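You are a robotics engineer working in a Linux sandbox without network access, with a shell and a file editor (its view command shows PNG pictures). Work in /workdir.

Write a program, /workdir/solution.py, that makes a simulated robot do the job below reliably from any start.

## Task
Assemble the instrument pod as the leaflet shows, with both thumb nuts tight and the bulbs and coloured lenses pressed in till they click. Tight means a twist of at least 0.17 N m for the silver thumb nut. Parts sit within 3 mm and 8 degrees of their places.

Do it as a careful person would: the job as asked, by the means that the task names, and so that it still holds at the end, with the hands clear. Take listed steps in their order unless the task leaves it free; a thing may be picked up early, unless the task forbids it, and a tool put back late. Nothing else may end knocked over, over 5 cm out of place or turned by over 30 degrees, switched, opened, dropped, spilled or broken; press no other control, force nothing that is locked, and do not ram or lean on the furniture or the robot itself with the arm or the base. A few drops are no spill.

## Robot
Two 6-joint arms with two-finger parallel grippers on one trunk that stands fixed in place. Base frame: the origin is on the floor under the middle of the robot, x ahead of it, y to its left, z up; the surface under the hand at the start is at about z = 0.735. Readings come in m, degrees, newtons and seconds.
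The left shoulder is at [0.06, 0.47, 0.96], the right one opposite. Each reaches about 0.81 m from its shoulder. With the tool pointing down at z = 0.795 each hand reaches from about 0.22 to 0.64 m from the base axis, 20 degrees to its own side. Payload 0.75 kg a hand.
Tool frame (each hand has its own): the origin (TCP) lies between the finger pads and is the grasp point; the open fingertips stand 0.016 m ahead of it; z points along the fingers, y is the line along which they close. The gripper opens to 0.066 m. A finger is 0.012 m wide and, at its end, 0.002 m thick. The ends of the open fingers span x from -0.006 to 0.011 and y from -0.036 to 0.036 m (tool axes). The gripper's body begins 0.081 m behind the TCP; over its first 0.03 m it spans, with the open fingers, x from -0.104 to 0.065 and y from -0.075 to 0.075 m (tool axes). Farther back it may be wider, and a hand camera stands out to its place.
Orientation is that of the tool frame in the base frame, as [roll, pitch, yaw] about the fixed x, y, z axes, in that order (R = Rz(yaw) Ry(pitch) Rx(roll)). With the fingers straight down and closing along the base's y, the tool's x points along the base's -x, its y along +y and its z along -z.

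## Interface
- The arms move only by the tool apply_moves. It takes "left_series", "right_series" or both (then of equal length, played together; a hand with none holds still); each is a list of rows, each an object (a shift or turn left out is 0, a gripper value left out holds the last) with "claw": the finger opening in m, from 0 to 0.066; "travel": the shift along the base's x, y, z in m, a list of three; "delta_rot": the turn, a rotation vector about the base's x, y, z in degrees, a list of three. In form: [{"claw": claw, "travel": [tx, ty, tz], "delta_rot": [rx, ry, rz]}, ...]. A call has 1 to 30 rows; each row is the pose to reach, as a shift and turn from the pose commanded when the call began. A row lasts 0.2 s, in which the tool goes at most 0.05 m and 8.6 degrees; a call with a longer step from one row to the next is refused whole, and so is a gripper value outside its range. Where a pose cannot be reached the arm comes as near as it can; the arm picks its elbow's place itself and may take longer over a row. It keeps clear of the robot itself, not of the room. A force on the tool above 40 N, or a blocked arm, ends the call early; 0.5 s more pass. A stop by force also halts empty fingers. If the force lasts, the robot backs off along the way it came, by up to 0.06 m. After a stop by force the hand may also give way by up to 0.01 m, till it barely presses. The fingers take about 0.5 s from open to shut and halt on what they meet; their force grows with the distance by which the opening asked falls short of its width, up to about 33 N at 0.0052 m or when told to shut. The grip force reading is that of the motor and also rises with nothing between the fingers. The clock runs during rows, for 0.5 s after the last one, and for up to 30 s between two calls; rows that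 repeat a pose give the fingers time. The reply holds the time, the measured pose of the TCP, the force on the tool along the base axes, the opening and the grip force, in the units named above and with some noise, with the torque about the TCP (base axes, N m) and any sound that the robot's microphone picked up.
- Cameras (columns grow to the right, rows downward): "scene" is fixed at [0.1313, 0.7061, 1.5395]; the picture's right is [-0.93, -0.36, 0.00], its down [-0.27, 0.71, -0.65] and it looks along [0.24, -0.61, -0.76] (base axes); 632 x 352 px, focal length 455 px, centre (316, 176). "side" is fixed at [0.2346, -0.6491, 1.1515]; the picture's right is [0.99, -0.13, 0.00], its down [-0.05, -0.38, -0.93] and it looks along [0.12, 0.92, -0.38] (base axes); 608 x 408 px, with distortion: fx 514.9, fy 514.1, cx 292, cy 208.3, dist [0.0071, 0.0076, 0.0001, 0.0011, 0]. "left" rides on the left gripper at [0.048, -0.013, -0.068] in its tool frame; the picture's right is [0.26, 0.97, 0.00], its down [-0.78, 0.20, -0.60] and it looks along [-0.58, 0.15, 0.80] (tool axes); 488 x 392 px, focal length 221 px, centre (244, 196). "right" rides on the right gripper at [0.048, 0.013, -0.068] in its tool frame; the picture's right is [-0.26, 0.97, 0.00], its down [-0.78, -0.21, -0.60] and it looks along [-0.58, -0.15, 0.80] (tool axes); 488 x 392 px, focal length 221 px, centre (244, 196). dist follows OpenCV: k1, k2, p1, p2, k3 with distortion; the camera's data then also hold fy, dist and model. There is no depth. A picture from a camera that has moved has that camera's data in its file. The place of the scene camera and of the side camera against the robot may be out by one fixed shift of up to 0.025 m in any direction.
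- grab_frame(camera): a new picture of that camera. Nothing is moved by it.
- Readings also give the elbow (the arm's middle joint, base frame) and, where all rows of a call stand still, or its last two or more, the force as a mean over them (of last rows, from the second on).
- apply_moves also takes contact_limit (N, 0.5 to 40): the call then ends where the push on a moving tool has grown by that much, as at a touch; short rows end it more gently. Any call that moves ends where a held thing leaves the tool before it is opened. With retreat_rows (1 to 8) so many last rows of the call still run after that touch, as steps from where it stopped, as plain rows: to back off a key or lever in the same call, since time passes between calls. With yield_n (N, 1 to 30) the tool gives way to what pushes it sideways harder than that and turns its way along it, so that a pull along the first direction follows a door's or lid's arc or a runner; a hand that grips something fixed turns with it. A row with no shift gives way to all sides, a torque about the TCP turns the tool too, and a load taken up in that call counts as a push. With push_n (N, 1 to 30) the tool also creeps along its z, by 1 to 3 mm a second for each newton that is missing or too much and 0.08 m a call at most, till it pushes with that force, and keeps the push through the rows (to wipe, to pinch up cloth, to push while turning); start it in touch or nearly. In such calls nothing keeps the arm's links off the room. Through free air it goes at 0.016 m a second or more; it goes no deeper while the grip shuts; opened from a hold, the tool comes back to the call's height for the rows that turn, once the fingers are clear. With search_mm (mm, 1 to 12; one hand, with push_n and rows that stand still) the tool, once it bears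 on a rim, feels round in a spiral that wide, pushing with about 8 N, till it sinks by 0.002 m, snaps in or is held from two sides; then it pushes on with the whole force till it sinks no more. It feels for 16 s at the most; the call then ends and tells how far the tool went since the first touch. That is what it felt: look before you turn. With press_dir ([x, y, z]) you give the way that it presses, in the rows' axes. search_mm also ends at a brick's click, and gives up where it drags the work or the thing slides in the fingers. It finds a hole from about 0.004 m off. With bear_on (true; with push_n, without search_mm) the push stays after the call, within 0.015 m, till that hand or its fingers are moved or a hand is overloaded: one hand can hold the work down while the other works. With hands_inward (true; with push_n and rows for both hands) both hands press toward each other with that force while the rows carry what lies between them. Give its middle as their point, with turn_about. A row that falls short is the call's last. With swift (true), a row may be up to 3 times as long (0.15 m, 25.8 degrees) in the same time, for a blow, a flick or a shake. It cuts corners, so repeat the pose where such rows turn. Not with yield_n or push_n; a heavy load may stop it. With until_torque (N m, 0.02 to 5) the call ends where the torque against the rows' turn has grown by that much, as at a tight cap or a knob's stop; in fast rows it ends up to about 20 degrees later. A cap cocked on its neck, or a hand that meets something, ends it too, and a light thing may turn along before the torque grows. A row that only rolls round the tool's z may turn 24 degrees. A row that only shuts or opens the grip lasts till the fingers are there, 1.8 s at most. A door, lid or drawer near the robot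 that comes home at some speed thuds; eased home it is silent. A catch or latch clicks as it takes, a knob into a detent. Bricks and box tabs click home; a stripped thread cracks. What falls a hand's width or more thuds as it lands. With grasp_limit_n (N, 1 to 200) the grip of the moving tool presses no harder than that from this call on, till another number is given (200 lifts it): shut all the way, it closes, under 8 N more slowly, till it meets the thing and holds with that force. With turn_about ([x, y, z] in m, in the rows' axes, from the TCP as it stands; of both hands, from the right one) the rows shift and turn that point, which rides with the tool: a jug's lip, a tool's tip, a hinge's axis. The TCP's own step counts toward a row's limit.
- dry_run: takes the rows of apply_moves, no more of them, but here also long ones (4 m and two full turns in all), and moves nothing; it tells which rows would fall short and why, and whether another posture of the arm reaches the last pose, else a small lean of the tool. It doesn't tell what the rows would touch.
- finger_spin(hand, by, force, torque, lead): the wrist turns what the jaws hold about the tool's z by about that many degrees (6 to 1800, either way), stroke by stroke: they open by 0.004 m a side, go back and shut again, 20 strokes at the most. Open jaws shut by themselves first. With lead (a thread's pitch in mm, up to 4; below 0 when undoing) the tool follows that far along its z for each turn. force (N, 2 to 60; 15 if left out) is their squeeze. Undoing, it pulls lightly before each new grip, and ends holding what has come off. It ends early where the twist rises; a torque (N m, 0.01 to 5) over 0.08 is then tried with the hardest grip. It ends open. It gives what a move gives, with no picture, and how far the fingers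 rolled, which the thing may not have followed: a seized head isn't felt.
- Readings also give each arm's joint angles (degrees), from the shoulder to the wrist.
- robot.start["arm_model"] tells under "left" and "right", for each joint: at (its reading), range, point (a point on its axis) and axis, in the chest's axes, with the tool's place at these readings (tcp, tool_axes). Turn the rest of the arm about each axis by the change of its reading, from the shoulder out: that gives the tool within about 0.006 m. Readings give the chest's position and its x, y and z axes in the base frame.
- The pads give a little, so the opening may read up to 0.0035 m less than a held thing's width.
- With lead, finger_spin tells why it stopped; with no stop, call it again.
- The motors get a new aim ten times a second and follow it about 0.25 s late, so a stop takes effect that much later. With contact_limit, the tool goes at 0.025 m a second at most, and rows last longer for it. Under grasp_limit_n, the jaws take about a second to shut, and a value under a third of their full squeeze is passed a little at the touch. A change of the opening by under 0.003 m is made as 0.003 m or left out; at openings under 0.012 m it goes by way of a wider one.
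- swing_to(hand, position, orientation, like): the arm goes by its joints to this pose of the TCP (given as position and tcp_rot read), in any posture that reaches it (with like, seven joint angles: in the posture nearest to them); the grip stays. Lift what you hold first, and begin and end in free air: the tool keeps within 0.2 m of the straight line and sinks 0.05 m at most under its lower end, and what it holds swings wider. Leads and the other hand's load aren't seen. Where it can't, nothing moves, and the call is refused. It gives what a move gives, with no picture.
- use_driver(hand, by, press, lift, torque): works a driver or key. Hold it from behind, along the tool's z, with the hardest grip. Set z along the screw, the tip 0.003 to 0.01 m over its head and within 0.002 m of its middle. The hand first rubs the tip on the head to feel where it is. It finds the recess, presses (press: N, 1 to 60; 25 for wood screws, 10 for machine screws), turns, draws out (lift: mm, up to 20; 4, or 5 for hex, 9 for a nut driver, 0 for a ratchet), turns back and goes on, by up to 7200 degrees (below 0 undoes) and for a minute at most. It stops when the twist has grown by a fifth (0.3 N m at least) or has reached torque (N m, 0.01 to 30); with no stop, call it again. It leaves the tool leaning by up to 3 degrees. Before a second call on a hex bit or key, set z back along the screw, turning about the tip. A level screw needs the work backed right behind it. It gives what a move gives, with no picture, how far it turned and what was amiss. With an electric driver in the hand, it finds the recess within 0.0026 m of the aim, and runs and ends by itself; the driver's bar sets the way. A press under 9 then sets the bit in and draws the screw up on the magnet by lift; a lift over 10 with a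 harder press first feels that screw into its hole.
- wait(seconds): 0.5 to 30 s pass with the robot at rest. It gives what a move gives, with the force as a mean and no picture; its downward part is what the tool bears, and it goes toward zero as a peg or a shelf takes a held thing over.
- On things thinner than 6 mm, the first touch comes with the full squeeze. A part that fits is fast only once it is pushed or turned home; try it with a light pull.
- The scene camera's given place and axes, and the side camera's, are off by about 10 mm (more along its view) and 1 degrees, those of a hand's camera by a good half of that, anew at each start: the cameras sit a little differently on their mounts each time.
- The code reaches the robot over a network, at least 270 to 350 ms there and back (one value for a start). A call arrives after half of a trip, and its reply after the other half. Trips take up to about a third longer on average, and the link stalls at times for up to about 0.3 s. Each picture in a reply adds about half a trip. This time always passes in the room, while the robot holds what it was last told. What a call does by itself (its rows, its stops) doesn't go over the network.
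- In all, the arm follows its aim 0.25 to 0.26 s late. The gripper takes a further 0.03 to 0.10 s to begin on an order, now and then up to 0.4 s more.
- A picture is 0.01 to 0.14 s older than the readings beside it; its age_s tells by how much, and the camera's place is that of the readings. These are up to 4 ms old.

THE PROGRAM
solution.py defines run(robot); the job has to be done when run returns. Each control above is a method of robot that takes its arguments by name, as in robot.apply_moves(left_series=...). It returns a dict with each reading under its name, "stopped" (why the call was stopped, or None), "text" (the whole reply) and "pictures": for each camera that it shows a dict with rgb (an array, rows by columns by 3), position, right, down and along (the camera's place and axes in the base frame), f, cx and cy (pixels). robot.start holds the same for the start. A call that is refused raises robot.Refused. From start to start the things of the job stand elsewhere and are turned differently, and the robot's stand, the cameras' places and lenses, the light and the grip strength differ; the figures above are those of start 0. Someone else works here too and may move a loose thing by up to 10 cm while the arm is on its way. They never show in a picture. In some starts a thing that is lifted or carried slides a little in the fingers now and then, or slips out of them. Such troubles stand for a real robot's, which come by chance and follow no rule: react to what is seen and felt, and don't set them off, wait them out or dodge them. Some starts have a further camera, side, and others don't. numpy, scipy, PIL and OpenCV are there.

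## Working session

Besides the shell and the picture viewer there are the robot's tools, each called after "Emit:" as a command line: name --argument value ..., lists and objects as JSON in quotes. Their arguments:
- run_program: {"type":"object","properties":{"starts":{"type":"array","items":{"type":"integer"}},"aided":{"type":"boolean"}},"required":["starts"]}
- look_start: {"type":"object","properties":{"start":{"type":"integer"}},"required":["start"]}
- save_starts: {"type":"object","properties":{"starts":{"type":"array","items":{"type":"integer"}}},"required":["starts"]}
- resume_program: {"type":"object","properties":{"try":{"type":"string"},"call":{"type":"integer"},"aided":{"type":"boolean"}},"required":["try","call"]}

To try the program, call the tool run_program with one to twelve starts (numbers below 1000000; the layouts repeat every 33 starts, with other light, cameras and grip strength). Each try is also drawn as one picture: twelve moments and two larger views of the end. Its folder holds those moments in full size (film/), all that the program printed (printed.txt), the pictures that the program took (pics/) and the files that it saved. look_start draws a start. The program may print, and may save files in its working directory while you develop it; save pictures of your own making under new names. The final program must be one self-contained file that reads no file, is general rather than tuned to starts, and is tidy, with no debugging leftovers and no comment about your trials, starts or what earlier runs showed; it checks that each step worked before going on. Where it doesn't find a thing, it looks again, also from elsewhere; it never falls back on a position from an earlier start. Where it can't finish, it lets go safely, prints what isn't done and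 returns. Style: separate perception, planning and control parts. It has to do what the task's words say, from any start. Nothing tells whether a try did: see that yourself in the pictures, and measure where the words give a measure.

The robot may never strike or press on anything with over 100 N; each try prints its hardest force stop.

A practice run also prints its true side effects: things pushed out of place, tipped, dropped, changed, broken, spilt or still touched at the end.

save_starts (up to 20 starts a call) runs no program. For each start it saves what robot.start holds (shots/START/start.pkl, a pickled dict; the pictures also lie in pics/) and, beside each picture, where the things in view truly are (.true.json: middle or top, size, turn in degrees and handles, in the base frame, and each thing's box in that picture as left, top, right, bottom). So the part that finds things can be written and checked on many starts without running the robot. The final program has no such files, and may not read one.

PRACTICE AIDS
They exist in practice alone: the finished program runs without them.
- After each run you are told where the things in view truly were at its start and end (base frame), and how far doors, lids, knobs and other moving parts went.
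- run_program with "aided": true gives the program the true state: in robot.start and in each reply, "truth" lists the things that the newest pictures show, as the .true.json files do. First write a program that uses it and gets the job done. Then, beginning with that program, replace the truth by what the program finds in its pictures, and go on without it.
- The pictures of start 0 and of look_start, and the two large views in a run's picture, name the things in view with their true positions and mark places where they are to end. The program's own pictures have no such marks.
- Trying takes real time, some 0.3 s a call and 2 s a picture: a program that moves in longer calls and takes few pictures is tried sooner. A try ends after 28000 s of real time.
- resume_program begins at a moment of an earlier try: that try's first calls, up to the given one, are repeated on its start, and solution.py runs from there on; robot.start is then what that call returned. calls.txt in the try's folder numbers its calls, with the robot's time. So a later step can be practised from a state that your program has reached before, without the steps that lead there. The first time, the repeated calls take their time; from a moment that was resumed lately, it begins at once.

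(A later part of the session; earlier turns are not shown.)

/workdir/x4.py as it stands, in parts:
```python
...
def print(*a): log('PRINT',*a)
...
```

```bash
cd /workdir; for f in runs/023_start69 runs/023_start71; do echo == $f; grep -B8 -A3 "FAILED in fit the fingers did not shut" $f/log.txt | cut -c1-220; done; grep -h -A4 "PICK .* lens" runs/02[13]_*/log.txt | cut -c1-150 | awk '/PICK/{printf "\n%s | ", $0; next} /pick share|settle|held/{sub(/^\[[^]]*\] */,""); printf "%s | ", $0}' | sed 's/^\[[^]]*\] PICK//' | sed 's/cost.*open [0-9\/]* |//' | cut -c1-230 | head -120
```

```text
== runs/023_start69
[1024 1847s]   sits True
[1024 1847s]   truth lens [25 -8 49] t0 y-111; pod [-9 -4] -6
[1024 1847s] CK 9
[1024 1847s] SEAT blue lens (0, -8, 40.1)
[1028 1852s]   inspect blue lens right [-48 -228 6] 0.88/t90 0.88/t90 0.86/t90 0.73/t180 0.72/t0 views 2
[1029 1855s] PICK blue lens right final 45/-45 roll0 cost 0.8 open 31/25
[1034 1861s]   pick share 0.78 [-0.7 -0.1 0.0 0.1 0.0 -3.1]
[1037 1868s]   settle [4.8 2.6 8.7 1.1 -0.8 -0.4]
[1040 1874s]   FAILED in fit the fingers did not shut on the blue lens as they should
[1040 1874s] PRINT Trying again: the fingers did not shut on the blue lens as they should
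[1040 1874s] SEAT blue lens (0, -8, 40.1)
[1047 1883s]   inspect blue lens right [-44 -227 6] 0.88/t90 0.88/t90 0.77/t180 0.74/t0 0.69/t90 views 2
[1048 1886s] PICK blue lens right final 37/-52 roll-0 cost 1.9 open 25/25
[1051 1890s]   pick share 0.84 [-0.5 0.1 0.0 0.1 -0.0 -0.8]
[1054 1896s]   settle [3.9 2.2 8.5 1.1 -0.7 -0.4]
[1057 1902s]   FAILED in fit the fingers did not shut on the blue lens as they should
[1057 1902s] PRINT Trying again: the fingers did not shut on the blue lens as they should
[1057 1902s] SEAT blue lens (0, -8, 40.1)
[1064 1913s]   inspect blue lens right [-47 -224 6] 0.89/t90 0.87/t90 0.76/t180 0.71/t0 0.63/t90 views 2
== runs/023_start71
[1080 1800s]   sits True
[1080 1800s]   truth lens [25 -7 49] t0 y-180; pod [-6 -5] -8
[1080 1800s] CK 9
[1080 1800s] SEAT blue lens (0, -8, 40.1)
[1084 1805s]   inspect blue lens left [-166 -171 -1] 0.81/t180 0.80/t90 0.80/t90 0.67/t90 0.67/t90 views 2
[1085 1812s] PICK blue lens left relay -37/52 MAKESHIFT 0.6 w13 skew0 roll-0 cost 3.6 open 25/25
[1090 1820s]   pick share 0.63 [1.2 1.0 0.0 0.0 0.0 0.0]
[1091 1822s]   settle [0.0 0.6 0.3 -0.3 -0.2 0.1]
[1094 1828s]   FAILED in fit the fingers did not shut on the blue lens as they should
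[1094 1828s] PRINT Trying again: the fingers did not shut on the blue lens as they should
[1094 1828s] SEAT blue lens (0, -8, 40.1)
[1101 1842s]   inspect blue lens right [-168 -170 -4] 0.92/t90 0.69/t180 0.63/t90 0.62/t90 0.61/t0 views 2

 green lens right final 45/-45 roll0  pick share 1.00 [1.6 0.1 0.0 0.0 0.1 0.3] | settle [-0.3 0.4 0.5 0.0 0.0 0.0] | held 0.67/24 [0.9 -0.2 0.4 0.0 0.0 -0.0] open 11.4 | held 0.56/20 [-0.6 0.0 -0.3 0.1 -0.0 -0.1] open 11.4 | 
 blue lens right relay 8/8 roll-0  pick share 0.96 [-0.6 -1.5 -0.0 -0.1 0.0 0.3] | settle [0.7 0.3 0.4 0.1 -0.1 -0.2] | held 0.89/39 [0.2 0.0 -0.0 -0.1 0.0 -0.0] open 11.4 | held 0.84/37 [-0.2 0.1 0.0 -0.3 0.0 0.0] open 11.4 | 
 blue lens right final 45/-45 roll-0  pick share 0.94 [1.5 -0.7 0.0 0.1 0.1 0.0] | settle [0.7 0.6 1.2 0.1 0.2 -0.2] | held 0.59/23 [1.1 -0.2 0.1 -0.1 -0.0 0.1] open 11.4 | held 0.74/28 [-0.3 0.5 -0.5 -0.1 -0.0 0.1] open 11.4 | 
 red lens right relay -35/-38 MAKESHIFT 1.7 w13 skew20 roll-14  pick share 0.96 [0.0 -0.0 -0.0 -0.0 0.0 -0.8] | settle [0.7 0.2 1.2 0.0 -0.3 0.0] | held 0.88/51 [-1.5 0.3 -1.5 4.7 0.8 -4.9] open 11.8 | held 0.95/55 [-0.1 0.0 -0.0 
 red lens right final 45/-45 roll0  pick share 0.85 [-0.6 0.9 0.0 0.1 0.0 5.7] | settle [0.7 0.2 0.9 0.0 -0.0 -0.1] | held 0.60/21 [-0.3 0.2 -0.0 0.0 0.0 -0.0] open 11.4 | 
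 green lens right relay -0/0 roll0  pick share 0.92 [0.0 -0.4 -0.0 -0.0 0.0 0.7] | settle [-0.2 -0.9 0.3 -0.1 -0.0 0.0] | held 0.89/33 [0.8 -0.1 0.6 -0.0 0.0 -0.0] open 11.4 | held 0.93/40 [0.1 0.0 -0.1 -0.1 0.0 -0.1] open 11.4 | 
 green lens right final 45/-45 roll-0  pick share 0.73 [-0.9 0.1 0.0 -0.0 0.0 0.5] | settle [-0.0 0.4 0.8 -0.0 -0.2 0.1] | held 0.63/24 [0.1 0.1 -0.2 -0.1 -0.0 0.1] open 11.4 | held 0.68/23 [0.1 -0.2 0.4 -0.0 0.1 -0.0] open 11.4 |
 blue lens left relay -37/52 MAKESHIFT 2.2 w10 skew0 roll0  pick share 0.94 [0.4 -1.0 0.0 -0.0 0.0 -3.6] | settle [0.3 -0.7 1.5 -0.1 0.0 -0.1] | 
 blue lens right relay -37/52 MAKESHIFT 2.2 w10 skew0 roll0  pick share 0.78 [-0.8 0.7 0.0 0.0 -0.1 2.3] | 
 blue lens left relay -37/52 MAKESHIFT 2.2 w10 skew0 roll0  pick share 1.00 [0.1 -0.2 0.0 -0.0 -0.0 -7.8] | settle [-0.1 -0.4 2.5 -0.2 -0.1 -0.0] | 
 blue lens left relay 15/15 MAKESHIFT 1.3 w13 skew20 roll0  pick share 0.91 [1.0 0.2 -0.0 -0.0 -0.1 -1.3] | settle [0.6 -0.9 1.0 -0.0 -0.0 0.1] | held 0.93/37 [-1.6 -0.2 -1.2 -0.0 -0.1 -0.0] open 11.4 | held 0.84/32 [-0.3 0.1 0.0 
 blue lens left final 45/-45 roll-0  pick share 1.00 [0.6 -0.1 0.0 -0.1 0.0 -0.3] | settle [-0.4 -0.2 -0.2 -0.0 0.0 0.2] | held 0.77/27 [-0.1 0.1 -0.1 -0.0 -0.0 0.0] open 11.4 | held 0.73/27 [0.0 -0.0 -0.1 -0.1 -0.0 0.0] open 11.4
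 red lens right final 38/-52 roll-0  pick share 0.81 [-1.2 -0.0 -0.0 -0.0 0.2 -2.8] | settle [0.6 -0.1 0.0 0.1 0.1 0.1] | held 0.85/34 [0.2 0.2 -0.2 -0.0 -0.1 0.0] open 11.4 | held 0.80/33 [0.1 -0.1 0.2 0.0 -0.0 -0.0] open 11.4 | 
 green lens right final 45/-45 roll-0  pick share 0.58 [-0.4 -6.1 -0.1 -0.2 0.1 -4.2] | settle [0.3 0.4 1.0 0.2 0.0 -0.1] | held 0.70/30 [3.7 -0.3 1.8 -0.1 0.0 0.1] open 11.4 | 
 blue lens right relay -0/0 roll0  pick share 1.00 [-0.7 -1.2 -0.0 -0.0 0.0 0.1] | settle [-0.5 -0.1 0.3 -0.0 0.1 0.2] | held 0.95/41 [1.1 -0.1 0.5 0.1 -0.0 0.0] open 11.4 | held 0.91/39 [0.1 -0.1 0.1 0.0 0.0 -0.0] open 11.4 | 
 blue lens right final 37/-52 roll-0  pick share 0.93 [0.1 -0.3 0.0 -0.1 -0.0 0.3] | settle [0.1 -0.0 -0.3 0.0 -0.0 -0.1] | held 0.90/36 [0.5 -0.1 0.1 -0.0 -0.0 -0.0] open 11.4 | 
 red lens right relay -15/-15 roll0  pick share 0.98 [-0.1 -0.4 -0.0 -0.0 -0.0 1.5] | settle [-0.5 0.7 0.6 0.1 0.1 0.1] | held 0.94/45 [0.0 -0.1 0.1 0.1 -0.0 0.0] open 11.4 | held 0.92/49 [0.0 -0.1 -0.0 0.1 -0.0 0.0] open 11.4 | 
 red lens right final 37/-52 roll0  pick share 0.95 [0.5 -1.2 -0.0 -0.2 -0.1 0.6] | settle [1.3 0.3 0.5 -0.0 -0.1 -0.3] | held 0.82/33 [-0.2 0.2 -0.2 -0.1 -0.0 0.0] open 11.4 | 
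 green lens right relay 0/0 roll0  pick share 0.88 [-0.1 -0.8 -0.0 -0.0 0.0 -0.4] | settle [0.5 0.1 -0.2 -0.1 0.0 0.2] | held 0.94/63 [0.1 -0.1 -0.3 -0.3 -0.0 0.0] open 11.4 | held 0.96/64 [0.0 -0.0 0.1 -0.3 0.0 -0.0] open 11.4 | 
 green lens right final 45/-45 roll0  pick share 0.66 [-0.5 1.7 0.0 0.2 0.1 3.7] | settle [0.6 0.7 1.1 0.1 -0.1 0.1] | held 0.58/22 [-0.5 -0.1 -0.2 0.0 0.0 -0.0] open 11.4 | held 0.75/30 [-0.3 -0.3 -0.3 -0.0 -0.0 -0.0] open 11.4 |
 blue lens right relay -30/-30 roll0  pick share 0.94 [-0.2 0.3 -0.0 -0.0 0.0 0.1] | settle [0.2 0.4 0.5 0.1 -0.1 -0.3] | held 0.93/53 [0.1 -0.0 0.1 0.0 0.0 -0.0] open 11.4 | held 0.98/56 [-0.0 -0.0 -0.0 -0.0 0.0 -0.1] open 11.4 |
 blue lens right final 45/-45 roll0  pick share 0.64 [-0.3 2.3 0.0 0.1 0.1 4.5] | settle [0.9 0.3 0.9 0.0 -0.3 -0.1] | held 0.55/21 [-0.7 -0.2 -0.6 -0.0 -0.0 0.0] open 11.4 | held 0.74/29 [-0.0 -0.3 -0.1 -0.0 -0.0 -0.0] open 11.4 
 red lens right relay 30/30 roll-0  pick share 0.74 [-2.4 -2.8 0.0 0.2 -0.1 2.3] | settle [0.5 0.5 1.9 0.1 -0.1 -0.1] | held 0.84/51 [-0.2 -0.3 -0.9 0.2 -0.1 -0.1] open 11.4 | held 0.88/56 [0.1 -0.0 -0.1 0.1 -0.1 -0.1] open 11.4 |
 red lens right final 45/-45 roll0  pick share 0.64 [-0.5 2.1 0.0 0.1 0.0 6.2] | settle [-1.0 -0.3 0.8 0.0 -0.1 0.1] | held 0.86/38 [-0.4 -0.1 -1.2 -0.0 0.0 0.0] open 11.4 | held 0.76/34 [-0.0 -0.2 0.4 0.0 -0.0 0.0] open 11.4 | 
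 green lens right final 38/-52 roll-0  pick share 0.93 [-1.2 -0.6 0.0 0.1 -0.0 -1.3] | settle [0.7 0.4 0.9 0.2 -0.1 0.0] | held 0.89/34 [0.8 0.3 0.4 -0.1 -0.0 0.1] open 11.4 | held 0.76/29 [-0.0 0.2 0.2 -0.0 -0.0 0.0] open 11.4 | 
 blue lens right relay 0/0 roll-0  pick share 0.88 [-0.0 -0.2 0.0 -0.0 0.1 0.5] | settle [-0.5 1.0 1.0 0.2 0.1 0.1] | held 0.88/52 [0.3 0.4 0.1 0.0 -0.0 0.1] open 11.4 | held 1.00/57 [-0.1 -0.1 0.3 -0.1 -0.0 0.0] open 11.4 | 
 blue lens right final 45/-45 roll-0  pick share 0.97 [-0.8 -1.3 -0.0 -0.2 0.0 -0.1] | settle [-0.6 0.5 0.4 0.0 0.2 -0.1] | held 0.77/27 [0.5 0.4 0.3 0.1 -0.0 -0.1] open 11.4 | held 0.84/31 [0.6 -0.2 0.2 0.1 0.0 -0.0] open 11.4 | 
 red lens right final 38/-52 roll0  pick share 0.95 [-1.4 0.3 -0.0 -0.0 0.0 -1.2] | settle [-0.3 -1.0 -0.7 0.0 0.2 0.2] | held 0.94/34 [0.5 0.5 0.1 0.1 -0.0 -0.0] open 11.5 | held 0.97/34 [0.1 0.1 0.2 0.1 0.0 -0.1] open 11.4 | 
 green lens right relay 0/0 roll-0  pick share 0.88 [-0.1 -0.6 0.0 0.0 0.0 0.2] | settle [-0.7 -0.4 -0.1 -0.1 0.2 -0.0] | held 0.94/59 [0.5 -0.0 0.1 -0.2 -0.0 0.0] open 11.4 | held 0.92/57 [-0.1 -0.0 0.1 -0.2 0.0 -0.0] open 11.4 |
 green lens right final 45/-45 roll0  pick share 0.93 [-0.5 0.1 0.0 -0.1 -0.0 2.2] | settle [0.0 -0.1 -0.3 0.1 -0.2 -0.3] | held 0.65/26 [0.3 0.0 0.1 0.1 0.0 -0.1] open 11.4 | held 0.63/26 [-0.3 -0.1 -0.3 0.1 -0.0 -0.1] open 11.4 
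 blue lens right final 45/-45 roll0  pick share 0.95 [1.0 -1.1 -0.0 -0.0 -0.2 0.3] | settle [0.1 0.7 1.1 0.1 0.0 0.0] | held 0.72/28 [0.5 -0.1 0.0 -0.1 -0.0 0.1] open 11.2 | 
 red lens right relay 0/0 roll0  pick share 0.92 [-0.0 -0.7 -0.0 -0.0 0.0 -0.3] | settle [-0.5 0.2 -0.0 -0.2 -0.1 0.2] | held 0.92/48 [0.4 -0.1 0.3 -0.0 -0.0 0.0] open 11.4 | held 0.94/49 [0.1 0.0 -0.1 0.0 -0.0 0.0] open 11.4 | 
 red lens right final 45/-45 roll-0  pick share 0.97 [0.2 -1.3 -0.0 -0.2 -0.1 -1.0] | settle [-0.2 0.0 0.7 0.2 -0.0 0.0] | held 0.85/34 [0.7 -0.0 0.3 -0.0 0.0 0.0] open 11.4 | held 0.66/27 [0.2 0.3 -0.1 0.2 -0.0 -0.2] open 11.4 | 
 green lens right final 37/-52 roll-0  pick share 1.00 [0.1 -0.0 -0.0 0.1 -0.1 -0.5] | settle [0.0 -0.6 0.9 0.1 0.2 0.1] | held 0.88/29 [0.1 -0.0 -0.2 0.0 -0.0 -0.0] open 11.2 | held 0.89/31 [0.3 0.1 0.1 -0.0 -0.1 0.0] open 11.2 |
 blue lens right relay -0/0 roll-0  pick share 0.93 [-0.1 -0.5 0.0 0.0 0.0 -1.5] | settle [-0.2 0.8 -0.1 0.1 -0.2 0.2] | held 0.98/54 [0.2 0.2 -0.0 0.1 -0.0 0.0] open 11.5 | held 0.95/52 [-0.1 0.0 0.2 0.1 0.0 0.0] open 11.5 | 
 blue lens right final 45/-45 roll0  pick share 0.76 [0.5 -0.7 0.0 -0.0 0.0 0.6] | settle [0.4 0.6 1.0 0.1 0.0 0.0] | held 0.62/20 [0.7 -0.0 0.2 -0.0 -0.0 0.1] open 11.2 | held 0.82/28 [-0.2 0.1 -0.2 0.0 -0.1 0.0] open 11.2 | 
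 red lens right relay 0/0 roll-0  pick share 0.94 [-0.3 -0.1 -0.0 -0.0 0.0 0.6] | settle [-0.8 -0.2 0.3 -0.0 0.2 -0.1] | held 0.86/32 [0.1 0.1 0.2 0.0 0.0 -0.0] open 11.5 | held 0.83/30 [0.0 -0.0 0.1 0.0 0.0 -0.1] open 11.5 | 
 red lens right final 53/-38 roll-0  pick share 0.88 [-3.4 -3.3 -0.0 -0.1 0.1 -2.8] | settle [1.0 -0.0 0.3 -0.1 -0.2 -0.1] | held 0.91/29 [0.7 -0.1 0.4 0.0 0.1 -0.1] open 11.5 | 
 green lens right relay -22/-23 roll0  pick share 0.93 [-1.2 -1.8 0.0 0.0 -0.0 -0.5] | settle [-0.2 -0.5 0.4 0.0 0.1 0.1] | held 0.91/48 [0.8 -0.1 0.4 -0.0 -0.0 0.0] open 11.4 | held 0.92/49 [-0.0 0.0 0.2 0.0 -0.0 0.1] open 11.4 |
 green lens right final 45/-45 roll0  pick share 0.96 [0.2 0.2 0.0 0.1 0.0 -0.4] | settle [-0.1 -0.6 0.8 -0.0 -0.1 -0.1] | held 0.61/23 [0.9 -0.4 0.2 -0.1 -0.0 0.1] open 11.4 | held 0.72/26 [-0.7 0.1 -0.1 0.0 0.0 -0.1] open 11.4 |
 blue lens right relay 22/23 roll-0  pick share 0.95 [-0.5 -0.5 0.0 -0.1 0.2 -1.6] | settle [0.0 -0.0 0.3 -0.1 0.0 0.1] | held 0.78/42 [0.5 -0.0 -0.3 -0.0 -0.1 -0.0] open 11.4 | held 0.82/49 [-0.2 -0.1 -0.1 0.0 -0.1 -0.0] open 11.
 blue lens right final 45/-45 roll-0  pick share 1.00 [0.0 0.3 0.0 0.1 0.0 0.6] | settle [-0.2 0.1 0.8 -0.1 0.1 0.0] | held 0.58/22 [0.9 -0.3 0.3 -0.1 -0.0 0.1] open 11.4 | held 0.56/20 [-0.5 -0.0 -0.0 -0.1 0.0 0.1] open 11.4 | 
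 red lens right relay -8/-7 roll-0  pick share 0.86 [-0.3 0.3 -0.0 -0.0 -0.0 1.1] | settle [0.7 1.2 3.1 0.2 -0.2 -0.1] | held 0.95/40 [0.4 -0.1 0.5 0.0 -0.0 0.0] open 11.4 | held 0.98/41 [-0.0 -0.1 0.1 0.0 -0.0 -0.0] open 11.4 | 
 red lens left final 37/-52 roll-0  pick share 0.88 [0.2 0.3 -0.0 0.2 0.0 1.8] | settle [0.6 0.4 0.3 -0.0 -0.2 -0.1] | held 0.93/37 [-0.0 -0.1 -0.2 0.2 -0.0 -0.1] open 11.4 | 
 green lens left relay -30/-30 roll0  pick share 1.00 [0.1 -0.8 -0.0 0.0 -0.0 -1.2] | settle [-0.0 -0.7 1.1 -0.0 0.1 -0.1] | held 1.00/32 [0.3 -0.2 0.3 -0.0 0.0 0.1] open 11.5 | held 0.97/31 [-0.1 -0.0 -0.0 0.0 0.0 0.1] open 11.5 
 green lens left final 45/-45 roll0  pick share 1.00 [0.0 0.8 0.0 0.1 -0.1 3.0] | settle [-0.2 -0.2 -0.3 -0.0 0.0 0.0] | held 0.83/24 [0.3 -0.2 0.1 -0.1 -0.0 0.0] open 11.5 | held 0.93/27 [-0.0 -0.2 0.0 -0.0 0.0 0.0] open 11.5 | 
 blue lens right relay -15/-15 roll0  pick share 1.00 [-1.0 -0.5 -0.0 -0.0 0.0 -1.2] | settle [-0.6 -0.5 -0.0 0.1 0.0 0.2] | held 0.94/34 [0.1 -0.2 0.2 -0.0 -0.0 -0.0] open 11.5 | held 0.94/34 [-0.0 0.0 0.0 -0.1 -0.0 -0.1] open 11
 blue lens right final 37/-52 roll-0  pick share 1.00 [0.4 0.7 -0.0 0.1 0.1 1.3] | settle [0.4 0.2 0.5 0.0 -0.0 0.1] | held 0.93/27 [0.1 -0.2 0.1 -0.0 0.1 0.0] open 11.5 | 
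 red lens right final 45/-45 roll0  pick share 0.80 [-2.5 -1.0 -0.0 -0.1 0.3 -3.0] | settle [-1.1 0.8 0.0 -0.1 -0.1 0.6] | held 0.97/30 [0.5 -0.2 -0.0 -0.1 -0.0 0.1] open 11.5 | 
 green lens right final 37/-52 roll0  pick share 0.88 [-0.1 -0.4 -0.0 0.2 -0.1 -1.9] | settle [-0.3 0.7 0.6 -0.0 0.1 0.2] | held 0.90/38 [-0.3 0.2 -0.3 0.0 -0.0 -0.0] open 11.6 | held 0.74/31 [-0.3 -0.1 0.0 -0.1 0.0 0.0] open 11.6
 blue lens left relay -37/52 MAKESHIFT 1.0 w13 skew0 roll0  pick share 1.00 [0.0 0.4 0.0 0.0 -0.1 2.4] | settle [-0.3 0.5 0.3 -0.1 0.2 -0.0] | held 0.88/36 [0.5 0.0 0.1 0.0 -0.0 0.0] open 11.2 | held 0.80/33 [-0.1 -0.0 0.0 0.0 0.0
 blue lens left final 45/-45 roll-0  pick share 0.87 [0.1 0.9 0.1 0.2 -0.0 -0.1] | settle [0.5 0.0 0.6 0.2 0.1 0.2] | held 0.80/32 [0.0 -0.4 -0.8 0.1 -0.0 -0.2] open 11.6 | held 0.84/32 [0.3 0.1 0.5 0.1 -0.0 -0.1] open 11.6 | 
 red lens right relay 45/45 MAKESHIFT 1.3 w13 skew20 roll-0  pick share 0.69 [-1.8 -0.6 -0.0 0.1 -0.0 -1.6] | settle [-0.3 0.7 -0.5 0.1 0.1 -0.0] | held 0.53/29 [0.2 0.9 0.1 -0.1 -0.1 0.1] open 12.9 | held 0.73/40 [0.6 -1.0 -0.3 -
 red lens right final 45/-45 roll-0  pick share 0.89 [-0.1 -0.6 0.0 0.0 0.0 2.9] | settle [-0.1 0.1 0.2 -0.0 -0.1 -0.1] | held 0.74/29 [0.5 0.1 0.1 0.0 -0.0 -0.0] open 11.6 | held 0.82/32 [0.2 -0.1 -0.0 -0.0 -0.0 0.1] open 11.6 | 
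 green lens right relay 45/45 MAKESHIFT 1.9 w13 skew40 roll-0  pick share 0.65 [-0.9 -0.6 0.0 0.0 -0.1 -4.2] | settle [-0.3 -0.5 -0.4 -0.1 0.0 -0.0] | held 0.54/22 [0.8 0.5 0.3 -0.1 -0.0 0.1] open 13.3 | > swing_to stopped (right 
 green lens right relay 52/-38 MAKESHIFT 0.6 w13 skew0 roll-0  pick share 0.78 [-0.6 0.5 0.0 -0.0 -0.4 -7.2] | settle [0.6 -0.1 0.0 -0.1 -0.0 0.1] | held 0.68/28 [-0.7 0.0 -0.1 -0.0 0.0 -0.0] open 11.5 | held 0.90/37 [0.0 -0.1 0.1
 green lens right final 45/-45 roll0  pick share 0.94 [-1.2 -1.4 0.0 -0.0 0.0 1.6] | settle [0.5 -0.9 0.9 0.2 -0.2 -0.5] | held 1.00/35 [0.4 0.1 -0.0 0.1 -0.0 -0.0] open 11.2 | 
 blue lens right relay -8/-7 roll-0  pick share 1.00 [0.1 -0.5 -0.0 0.0 -0.0 0.3] | settle [-0.5 -0.4 -0.7 0.0 0.1 0.2] | held 0.95/42 [0.6 -0.0 0.4 -0.1 -0.0 -0.1] open 11.5 | held 0.97/39 [-0.1 0.0 0.1 -0.1 -0.0 -0.0] open 11.5 
 blue lens right final 45/-45 roll-0  pick share 0.98 [0.0 -0.5 0.0 0.0 0.0 -0.7] | settle [-0.3 -0.1 0.5 -0.0 0.2 0.0] | held 0.84/31 [0.4 0.3 -0.4 -0.1 -0.0 0.1] open 11.5 | held 0.70/26 [0.3 -0.0 0.3 0.2 -0.1 -0.2] open 11.5 | 
 red lens left final 45/-45 roll0  pick share 0.82 [-4.6 2.9 -0.1 0.4 0.2 1.6] | settle [1.0 -0.2 1.1 -0.4 -0.3 0.2] | held 0.93/41 [1.5 -0.4 0.4 0.1 -0.0 -0.0] open 11.5 | 
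 green lens right relay -0/0 roll0  pick share 0.98 [-0.8 -0.6 -0.0 -0.0 0.0 -1.0] | settle [0.1 0.2 -0.0 0.0 -0.0 0.1] | held 0.91/52 [0.7 0.2 0.2 -0.0 0.0 0.1] open 11.5 | held 0.93/52 [0.0 -0.0 0.0 -0.0 0.0 0.0] open 11.5 | 
 green lens right final 45/-45 roll-0  pick share 0.83 [0.5 -2.7 -0.0 -0.2 -0.1 -1.5] | settle [-0.8 0.2 0.6 0.1 0.2 0.1] | held 0.45/17 [1.8 0.0 0.7 0.0 -0.0 0.0] open 11.5 | held 0.78/29 [-0.6 0.2 -0.1 -0.0 0.0 -0.0] open 11.5 |
 blue lens right final 37/-52 roll0  pick share 0.78 [-0.6 -1.9 0.0 0.2 0.0 -2.4] | settle [1.5 0.5 1.1 0.0 -0.3 0.0] | held 0.95/40 [0.7 0.4 0.1 -0.0 -0.1 -0.0] open 11.5 | 
 red lens right final 45/-45 roll-0  pick share 0.92 [-1.8 -0.8 -0.0 -0.2 0.1 0.3] | settle [-0.8 0.3 -0.7 0.0 0.5 0.1] | held 0.82/31 [0.6 0.4 0.2 0.0 -0.0 0.0] open 11.5 | 
 green lens right final 37/-52 roll-0  pick share 0.88 [0.7 -1.1 -0.0 0.0 -0.2 -1.7] | settle [-0.5 0.2 -0.8 -0.2 0.0 0.1] | held 0.61/23 [0.2 -0.0 -0.2 -0.0 -0.0 -0.0] open 11.6 | held 0.57/21 [-0.3 0.1 0.2 -0.0 0.0 -0.0] open 11
 blue lens right final 37/-52 roll-0  pick share 0.93 [-0.9 0.5 0.0 0.1 -0.0 1.8] | settle [-0.7 -1.3 0.4 -0.2 0.1 -0.1] | held 0.95/35 [0.1 -0.3 -0.0 0.0 0.0 0.0] open 11.6 | held 0.62/24 [0.0 0.2 -0.1 0.0 -0.0 0.0] open 11.6 | 
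 red lens right relay 23/30 MAKESHIFT 2.4 w13 skew40 roll11  pick share 0.90 [-0.3 0.5 0.0 0.1 0.1 6.5] | settle [0.0 0.8 1.0 0.2 -0.1 -0.0] | held 0.84/36 [-0.4 -0.2 -0.7 0.0 -0.1 0.0] open 11.6 | held 0.74/32 [-0.0 0.0 -0.0 -0.0
 red lens right final 45/-45 roll0  pick share 0.93 [-1.2 2.5 -0.0 0.2 0.1 -1.9] | settle [0.7 -0.5 1.0 -0.2 -0.1 -0.1] | held 0.82/31 [1.5 -0.4 0.3 -0.0 -0.0 -0.0] open 11.6 | held 0.90/38 [0.4 0.4 -0.9 0.0 0.0 0.0] open 11.6 | 
 green lens right final 45/-45 roll0  pick share 0.85 [-0.3 2.3 0.0 0.1 0.0 3.1] | settle [0.4 0.3 0.2 0.1 0.2 0.0] | held 0.82/28 [-0.4 0.4 -0.2 -0.0 0.0 -0.0] open 11.2 | 
 blue lens right final 45/-45 roll0  pick share 0.78 [-0.7 -0.1 0.0 0.1 0.0 -3.1] | settle [4.8 2.6 8.7 1.1 -0.8 -0.4] | 
 blue lens right final 37/-52 roll-0  pick share 0.84 [-0.5 0.1 0.0 0.1 -0.0 -0.8] | settle [3.9 2.2 8.5 1.1 -0.7 -0.4] | 
 blue lens right relay 8/8 roll-0  pick share 0.95 [0.5 0.1 0.0 0.0 0.0 -0.1] | settle [0.1 -0.3 0.9 0.1 -0.2 -0.0] | held 0.91/52 [-0.0 0.3 -0.0 -0.0 -0.0 -0.0] open 11.6 | held 0.91/52 [0.0 -0.0 0.1 0.0 0.0 0.0] open 11.6 | 
 blue lens right final 37/-52 roll-0  pick share 0.91 [-0.5 -0.7 0.0 -0.1 0.0 -0.6] | settle [-0.3 -0.1 0.3 0.1 0.1 0.1] | held 0.82/31 [-0.2 0.5 -0.2 -0.0 -0.0 -0.0] open 11.4 | held 0.71/27 [0.4 0.5 -0.5 -0.0 -0.0 -0.0] open 11.
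 red lens right final 45/-45 roll-0  pick share 0.75 [0.9 2.9 0.0 0.1 -0.1 1.0] | settle [0.6 0.0 0.1 -0.0 -0.1 -0.1] | held 0.89/31 [-0.8 0.6 -0.5 0.0 -0.0 0.0] open 11.4 | 
 green lens left relay -15/-15 roll-0  pick share 0.78 [1.0 0.6 -0.0 0.0 0.0 0.2] | settle [0.0 -0.2 -0.3 -0.1 0.2 -0.0] | held 0.96/51 [0.4 -0.1 0.5 -0.0 -0.0 0.0] open 11.5 | held 0.94/50 [-0.0 -0.0 0.1 0.0 -0.0 -0.0] open 11.5 
 green lens left final 45/-45 roll0  pick share 0.89 [-1.1 -0.7 -0.0 -0.1 0.2 1.8] | settle [-0.0 -0.4 1.1 0.1 -0.3 -0.1] | held 0.63/26 [1.0 -0.3 0.3 0.0 -0.0 0.0] open 11.3 | held 0.75/30 [-0.2 0.0 -0.0 0.0 -0.0 0.0] open 11.3 |
 blue lens left relay -37/52 MAKESHIFT 0.6 w13 skew0 roll-0  pick share 0.63 [1.2 1.0 0.0 0.0 0.0 0.0] | settle [0.0 0.6 0.3 -0.3 -0.2 0.1] | 
 blue lens left final 37/-52 roll0  pick share 0.69 [-2.8 -0.4 -0.0 -0.0 0.2 -2.4] | settle [0.5 -0.1 -0.1 -0.0 -0.1 -0.2] | held 0.77/33 [1.3 -0.6 0.8 0.0 0.0 0.0] open 11.4 | held 0.81/35 [0.2 -0.1 -0.0 0.0 -0.0 0.0] open 11.4 |
 red lens right relay 30/30 roll-0  pick share 0.82 [-0.7 1.1 -0.0 0.1 -0.1 -0.4] | settle [-0.5 -1.0 -0.1 -0.2 0.1 0.1] | held 0.92/47 [0.1 0.2 -0.3 0.0 -0.1 0.0] open 11.5 | held 0.94/48 [0.1 0.0 0.0 0.0 -0.1 0.0] open 11.5 | 
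 red lens left final 38/-52 roll0  pick share 0.70 [1.1 2.1 -0.1 0.3 -0.0 5.9] | settle [-0.8 1.1 -0.4 0.2 0.0 0.0] | held 0.94/34 [0.6 -0.2 0.5 -0.0 0.0 -0.0] open 11.2 | held 0.88/36 [0.2 -0.2 0.0 -0.0 -0.0 -0.0] open 11.3 | 
 green lens right final 37/-52 roll-0  pick share 1.00 [0.3 -0.6 0.0 0.0 0.0 -0.6] | settle [-0.0 0.3 1.8 -0.0 -0.1 0.1] | held 0.94/30 [0.1 -0.0 0.0 -0.0 0.0 -0.0] open 11.2 | held 0.78/25 [-0.2 -0.1 -0.2 -0.0 -0.0 -0.0] open 11.
 blue lens right relay 8/8 MAKESHIFT 0.6 w13 skew0 roll-0  pick share 0.80 [-0.2 -0.9 0.0 0.1 0.0 0.7] | settle [0.6 0.2 0.6 -0.2 -0.1 -0.2] | held 0.83/39 [-0.0 -0.1 -0.3 0.0 -0.0 0.1] open 11.4 | held 0.85/40 [0.1 0.0 0.2 0.0 -0
 blue lens right final 53/-38 roll0  pick share 0.72 [1.2 0.3 0.0 0.0 -0.0 5.5] | settle [0.8 0.4 0.3 0.1 -0.2 0.0] | held 0.70/26 [0.0 -0.1 -0.1 -0.0 -0.0 -0.0] open 11.4 | held 0.74/29 [0.1 -0.0 -0.3 0.0 -0.1 0.0] open 11.4 | 
 red lens left final 37/-52 roll0  pick share 0.90 [-1.9 0.5 -0.0 0.0 0.2 1.1] | settle [-0.3 -0.2 -0.3 0.1 0.1 0.1] | held 0.92/46 [-0.4 -0.3 -0.5 -0.0 -0.1 -0.0] open 11.4 | 
 green lens right relay 0/0 roll-0  pick share 0.94 [-0.3 -0.5 -0.0 -0.0 0.0 -0.1] | settle [-0.1 0.2 0.6 0.1 0.0 -0.2] | held 0.87/47 [1.5 0.1 0.5 0.0 0.0 -0.0] open 11.5 | held 0.98/51 [-0.1 -0.1 0.0 -0.0 -0.0 0.0] open 11.5 | 
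 green lens right final 45/-45 roll0  pick share 0.78 [-0.1 -0.8 0.0 -0.0 -0.0 -1.1] | settle [-0.7 0.1 0.8 0.2 -0.1 0.2] | held 0.57/20 [0.3 0.2 0.1 0.0 0.0 0.0] open 11.5 | held 0.83/30 [0.1 -0.1 -0.1 0.0 -0.0 0.0] open 11.5 | 
 blue lens right relay 8/8 roll-0  pick share 0.96 [-1.1 -1.4 0.0 0.0 -0.0 0.1] | settle [-0.2 -0.4 0.8 0.0 0.1 0.1] | held 0.87/45 [-0.4 0.2 -0.5 0.0 -0.0 0.0] open 11.5 | held 0.92/48 [-0.0 -0.1 0.3 0.0 0.0 0.0] open 11.5 | 
 blue lens right final 45/-45 roll-0  pick share 0.82 [0.1 -0.9 0.0 -0.0 -0.1 0.3] | settle [0.2 -0.2 -0.3 0.2 0.0 0.2] | held 0.63/22 [0.7 0.2 0.4 0.0 0.0 0.0] open 11.5 | held 0.83/29 [-0.1 0.0 -0.2 -0.0 -0.0 -0.0] open 11.5 | 
 red lens right relay 15/15 roll0  pick share 0.85 [-0.5 -1.0 -0.0 -0.0 0.0 1.4] | settle [0.6 0.1 0.3 0.1 0.0 0.1] | held 0.90/47 [0.2 0.2 0.0 0.0 0.0 0.0] open 11.5 | held 0.94/49 [0.1 0.0 0.1 0.0 -0.0 0.0] open 11.5 | 
 red lens right final 45/-45 roll-0  pick share 0.74 [-0.6 -1.5 0.0 0.0 0.1 1.3] | settle [-1.1 0.4 0.8 0.1 -0.1 0.2] | held 0.81/30 [0.2 0.1 -0.1 0.0 -0.0 0.0] open 11.5 | held 0.86/31 [0.3 0.1 0.2 0.0 -0.0 0.0] open 11.5 | 
 green lens right final 37/-52 roll-0  pick share 0.98 [0.4 -1.6 0.0 -0.1 -0.1 0.7] | settle [-0.5 -0.4 1.5 0.2 0.0 -0.0] | held 0.83/38 [0.1 0.2 -0.0 0.0 -0.0 0.0] open 11.3 | held 0.78/35 [0.2 0.1 -0.2 0.0 -0.1 0.0] open 11.3 | 
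 blue lens right relay 0/0 roll-0  pick share 0.88 [-0.7 -1.1 0.0 -0.0 0.0 0.5] | settle [-0.3 1.0 -0.8 0.1 0.1 0.1] | held 0.94/58 [1.0 0.1 0.2 -0.0 0.0 -0.0] open 11.3 | held 0.92/57 [0.0 0.0 0.0 -0.0 0.0 0.0] open 11.3 | 
 blue lens left final 38/-52 roll0  pick share 0.95 [1.7 1.3 -0.0 0.3 -0.2 2.2] | settle [-0.7 0.1 -0.4 0.3 0.0 -0.1] | held 0.90/37 [0.4 -0.2 0.4 -0.0 0.0 -0.0] open 11.3 | held 0.81/35 [0.2 -0.1 -0.0 -0.0 -0.0 -0.0] open 11.3 | 
 blue lens left final 37/-52 roll-0  pick share 0.90 [1.9 1.5 -0.0 0.3 -0.2 1.3] | settle [0.4 -0.8 -0.1 0.0 0.0 0.0] | held 0.95/42 [0.5 -0.3 0.5 -0.0 0.0 -0.0] open 11.3 | held 0.84/37 [0.2 -0.1 -0.1 -0.0 -0.0 -0.0] open 11.3 | 
 red lens left relay -15/0 MAKESHIFT 0.8 w18 skew0 roll0  pick share 0.85 [1.0 -0.6 -0.0 0.0 -0.0 -1.1] | settle [-0.4 0.2 0.9 0.1 0.0 -0.2] | held 0.93/54 [0.5 -0.2 0.4 0.0 -0.0 -0.0] open 16.7 | held 0.86/51 [-0.0 -0.1 -0.1 0.0 
 red lens left final 45/-45 roll-0  pick share 0.76 [-0.8 0.2 0.1 0.1 0.0 -0.2] | settle [0.4 0.3 0.7 -0.0 0.0 -0.3] | held 0.83/35 [0.5 0.1 -0.1 -0.0 -0.0 -0.0] open 11.3 | held 0.83/35 [0.2 -0.1 0.2 -0.0 -0.0 -0.0] open 11.3 | 
 green lens right relay 0/0 roll-0  pick share 0.59 [0.1 0.3 -0.0 -0.0 -0.1 -0.2] | settle [0.0 -0.1 1.3 -0.1 0.0 0.1] | held 0.90/28 [1.1 -0.1 0.6 0.0 0.0 -0.0] open 11.4 | held 0.96/25 [-0.0 0.0 0.1 -0.0 -0.0 0.0] open 11.4 | 
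 green lens right final 45/-45 roll0  pick share 0.94 [0.8 0.3 0.0 -0.2 -0.1 -1.8] | settle [0.1 0.9 1.1 0.2 -0.2 0.2] | held 0.83/29 [0.3 -0.1 -0.1 0.0 0.0 0.0] open 11.4 | held 0.81/25 [-0.0 -0.2 0.1 -0.0 0.0 -0.0] open 11.4 | 
 blue lens right relay 0/0 roll0  pick share 0.95 [-0.6 0.1 -0.0 0.0 -0.0 0.3] | settle [-0.3 -0.2 -0.2 0.1 0.1 0.2] | held 0.98/56 [0.8 0.1 0.4 -0.0 0.0 0.0] open 11.4 | held 1.00/56 [0.1 -0.1 0.1 -0.0 -0.0 0.1] open 11.4 | 
 blue lens right final 45/-45 roll0  pick share 0.91 [0.6 0.3 0.1 -0.0 -0.0 -1.1] | settle [0.9 0.2 0.9 -0.1 0.1 -0.2] | held 0.90/28 [-0.1 -0.1 -0.2 0.0 0.0 0.0] open 11.4 | held 0.84/26 [0.3 -0.1 0.1 0.0 -0.0 0.0] open 11.4 | 
 red lens right relay -30/0 MAKESHIFT 0.8 w18 skew0 roll-0  pick share 0.84 [-0.4 -0.1 0.0 0.1 0.0 0.5] | settle [-1.0 0.3 -0.2 -0.1 0.1 0.0] | held 0.97/63 [0.8 -0.2 0.0 0.0 -0.0 -0.0] open 16.9 | held 0.95/60 [-0.1 0.1 0.1 0.0 -
 red lens right final 53/-38 roll0  pick share 0.75 [1.1 -1.5 0.0 -0.0 0.0 3.8] | settle [0.2 -0.4 0.9 -0.1 0.4 -0.3] | held 0.76/22 [-1.0 -0.2 -0.6 -0.0 0.0 -0.0] open 11.4 | 
 green lens right final 37/-52 roll0  pick share 0.91 [0.5 -1.2 -0.0 -0.2 -0.0 1.5] | settle [-0.0 -0.3 -0.3 0.0 0.1 -0.2] | held 0.72/21 [0.6 -0.3 0.1 0.0 0.0 0.0] open 11.4 | held 0.61/17 [0.1 -0.1 0.0 0.0 -0.0 0.0] open 11.4 | 
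 blue lens left relay 15/15 roll0  pick share 0.96 [0.6 0.7 -0.0 -0.0 0.0 -2.1] | settle [-0.6 0.1 0.6 0.1 0.1 -0.1] | held 0.85/28 [0.1 -0.0 0.1 0.0 0.0 0.1] open 11.4 | held 0.88/30 [0.0 0.0 0.0 0.0 0.0 0.1] open 11.4 | 
 blue lens left final 45/-45 roll0  pick share 0.95 [-0.1 0.7 0.0 0.0 -0.0 1.9] | settle [-0.6 -0.1 0.9 -0.1 -0.1 -0.0] | held 0.85/29 [0.4 -0.1 0.1 0.0 0.0 0.0] open 11.4 | held 0.82/28 [0.4 -0.1 0.1 -0.0 -0.0 -0.0] open 11.4 | 
 red lens left relay 22/23 roll0  pick share 0.80 [-0.8 1.1 0.0 -0.1 -0.1 0.7] | settle [0.2 -0.2 -0.8 -0.0 -0.2 -0.2] | held 0.67/35 [0.0 -0.2 -0.2 -0.0 -0.0 -0.1] open 11.4 | held 0.81/43 [0.1 0.1 -0.1 -0.1 -0.0 -0.1] open 11.4 
 red lens left final 45/-45 roll0  pick share 0.97 [-0.4 0.9 0.0 0.1 -0.1 2.5] | settle [-0.0 -0.5 0.5 0.1 -0.1 0.0] | held 0.82/28 [0.3 -0.2 0.1 0.0 0.0 0.0] open 11.4 | held 0.70/23 [0.1 -0.1 0.1 0.0 0.0 0.0] open 11.4 | 
 green lens left relay -30/-30 roll0  pick share 0.83 [0.5 -0.6 -0.0 -0.0 -0.0 3.1] | settle [-1.1 -1.2 -0.8 -0.1 0.0 -0.0] | held 0.95/56 [0.1 0.0 0.2 -0.0 0.0 0.0] open 11.4 | held 0.95/55 [-0.1 0.0 0.0 -0.0 0.0 0.0] open 11.4 |
 green lens left final 45/-45 roll-0  pick share 1.00 [0.6 0.8 0.0 0.1 -0.1 0.2] | settle [0.9 -1.0 1.1 -0.0 -0.3 0.2] | held 0.93/40 [-0.2 -0.1 -0.3 0.0 -0.0 0.0] open 11.4 | held 0.75/33 [-0.1 0.0 -0.2 -0.0 -0.0 -0.0] open 11.4 
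 blue lens right final 37/-52 roll0  pick share 0.93 [0.4 0.1 0.0 0.1 -0.0 0.8] | settle [0.9 1.2 0.7 0.3 -0.3 0.1] | held 0.74/26 [-1.0 -0.1 -0.5 -0.0 0.0 -0.0] open 11.2 | held 0.83/34 [-0.2 0.2 -0.4 -0.0 -0.0 -0.0] open 11.2 | 
 red lens left final 37/-52 roll0  pick share 0.93 [0.1 0.3 0.0 0.1 0.0 1.5] | settle [-0.3 0.1 0.4 -0.2 0.2 0.0] | held 0.95/40 [0.2 -0.2 -0.2 -0.0 -0.0 -0.0] open 11.4 | held 0.76/32 [0.3 0.0 0.1 0.0 -0.0 0.0] open 11.4 | 
 green lens right final 53/-38 roll-0  pick share 0.86 [-1.5 0.3 0.0 -0.0 0.0 4.0] | settle [0.5 0.3 0.3 0.0 -0.2 0.4] | held 0.74/31 [0.7 0.2 0.4 -0.0 0.0 -0.0] open 11.4 | 
 green lens right final 53/-38 roll-0  pick share 0.90 [-1.4 -0.3 0.0 -0.0 0.0 -0.6] | settle [-0.8 0.5 0.1 0.1 -0.1 0.1] | held 0.85/34 [0.1 0.2 0.2 -0.0 0.0 -0.0] open 11.4 | 
 green lens right final 52/-38 roll-0  pick share 0.78 [-1.1 0.8 0.0 -0.0 0.0 1.7] | settle [-0.4 1.1 0.8 0.1 0.0 0.4] | held 0.74/31 [0.1 0.2 0.1 -0.0 0.0 -0.0] open 11.5 | 
 green lens right final 52/-38 roll0  pick share 0.75 [-1.4 0.2 0.0 -0.0 0.0 0.4] | settle [-0.7 -0.4 0.2 0.1 -0.0 0.0] | held 0.70/26 [0.1 0.1 0.0 -0.0 0.0 -0.0] open 11.2 | 
 green lens right final 45/-45 roll-0  pick share 0.90 [-1.4 0.2 0.0 0.0 -0.0 1.2] | settle [-0.1 -0.2 -0.6 -0.2 0.2 0.1] | held 0.60/24 [0.6 0.1 0.4 0.0 0.0 0.0] open 11.4 | 
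 green lens right final 45/-45 roll-0  pick share 0.86 [-1.0 0.9 0.0 0.0 -0.0 1.5] | settle [0.2 -0.9 -0.4 -0.0 -0.1 -0.1] | held 0.67/28 [0.4 0.1 0.2 0.0 0.0 0.0] open 11.5 | 
 green lens right relay 0/0 roll0  pick share 0.92 [0.0 -0.1 -0.0 -0.0 0.0 -0.1] | settle [0.6 0.3 -0.0 0.2 -0.2 -0.4] | held 0.84/36 [0.3 0.1 0.3 0.0 0.0 0.1] open 11.4 | held 0.92/47 [0.1 0.1 -0.2 -0.0 -0.0 -0.0] open 11.4 | 
 green lens right final 45/-45 roll-0  pick share 0.75 [-0.5 0.2 0.0 0.0 0.0 -0.3] | settle [0.8 0.7 1.0 0.3 -0.2 0.2] | held 0.61/23 [0.7 0.0 0.3 0.0 -0.0 0.0] open 11.4 | held 0.90/37 [-0.5 0.2 -0.5 0.0 -0.0 0.0] open 11.4 | 
```

```bash
cd /workdir; cat > cm.py <<'EOF'
import sys,os
run,a,b=sys.argv[1],int(sys.argv[2]),int(sys.argv[3])
pics=sorted(int(f.split('_')[0]) for f in os.listdir(f'runs/{run}/pics') if f.endswith('.png') and not f.startswith('000'))
k=0;last=0;cur=0
for l in open(f'runs/{run}/calls.txt'):
    w=l.split()
    if len(w)<4 or not w[0].isdigit(): continue
    t=float(w[1]);tag=''
    if w[3]=='grab_frame': cur=pics[k];tag='pic %d'%cur;k+=1
    if a<=cur<=b: print(w[0],'+%.1f'%(t-last),*w[3:],tag,end='; ')
    last=t
print()
EOF
python3 cm.py 026_start164 1205 1224; python3 cm.py 026_start162 1041 1061; python3 cm.py 026_start164 1235 1247
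```

```text
1134 +0.3 grab_frame pic 1205; 1135 +2.3 swing_to ; 1136 +0.3 grab_frame pic 1207; 1137 +1.8 apply_moves ; 1138 +1.1 swing_to ; 1139 +2.1 swing_to ; 1140 +2.0 swing_to ; 1141 +1.1 swing_to ; 1142 +2.2 apply_moves ; 1143 +0.3 grab_frame pic 1214; 1144 +2.6 apply_moves ; 1145 +1.3 apply_moves ; 1146 +1.2 apply_moves ; 1147 +2.6 apply_moves ; 1148 +5.0 swing_to ; 1149 +3.2 swing_to ; 1150 +1.2 swing_to ; 1151 +0.3 grab_frame pic 1222; 1152 +2.2 swing_to ; 1153 +0.3 grab_frame pic 1224; 1154 +2.7 swing_to ; 
973 +0.4 grab_frame pic 1041; 974 +1.6 swing_to ; 975 +1.8 swing_to ; 976 +1.4 swing_to ; 977 +0.3 grab_frame pic 1045; 978 +4.7 apply_moves ; 979 +1.4 swing_to ; 980 +2.3 swing_to ; 981 +1.4 swing_to ; 982 +2.5 apply_moves ; 983 +0.4 grab_frame pic 1051; 984 +2.8 apply_moves ; 985 +1.7 apply_moves ; 986 +1.7 apply_moves ; 987 +1.4 apply_moves ; 988 +1.3 apply_moves ; 989 +2.9 apply_moves ; 990 +4.9 swing_to ; 991 +0.4 grab_frame pic 1059; 992 +2.0 swing_to ; 993 +0.4 grab_frame pic 1061; 994 +2.5 swing_to ; 
1164 +0.3 grab_frame pic 1235; 1165 +7.3 apply_moves ; 1166 +1.8 swing_to ; 1167 +2.2 apply_moves ; 1168 +0.3 grab_frame pic 1239; 1169 +2.6 apply_moves ; 1170 +1.7 apply_moves ; 1171 +1.7 apply_moves ; 1172 +1.2 apply_moves ; 1173 +2.6 apply_moves ; 1174 +0.3 grab_frame pic 1245; 1175 +2.2 swing_to ; 1176 +0.3 grab_frame pic 1247; 1177 +2.6 apply_moves ; 1178 +2.2 apply_moves ; 1179 +1.2 apply_moves ; 1180 +2.6 apply_moves ; 1181 +1.8 swing_to ; 
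```

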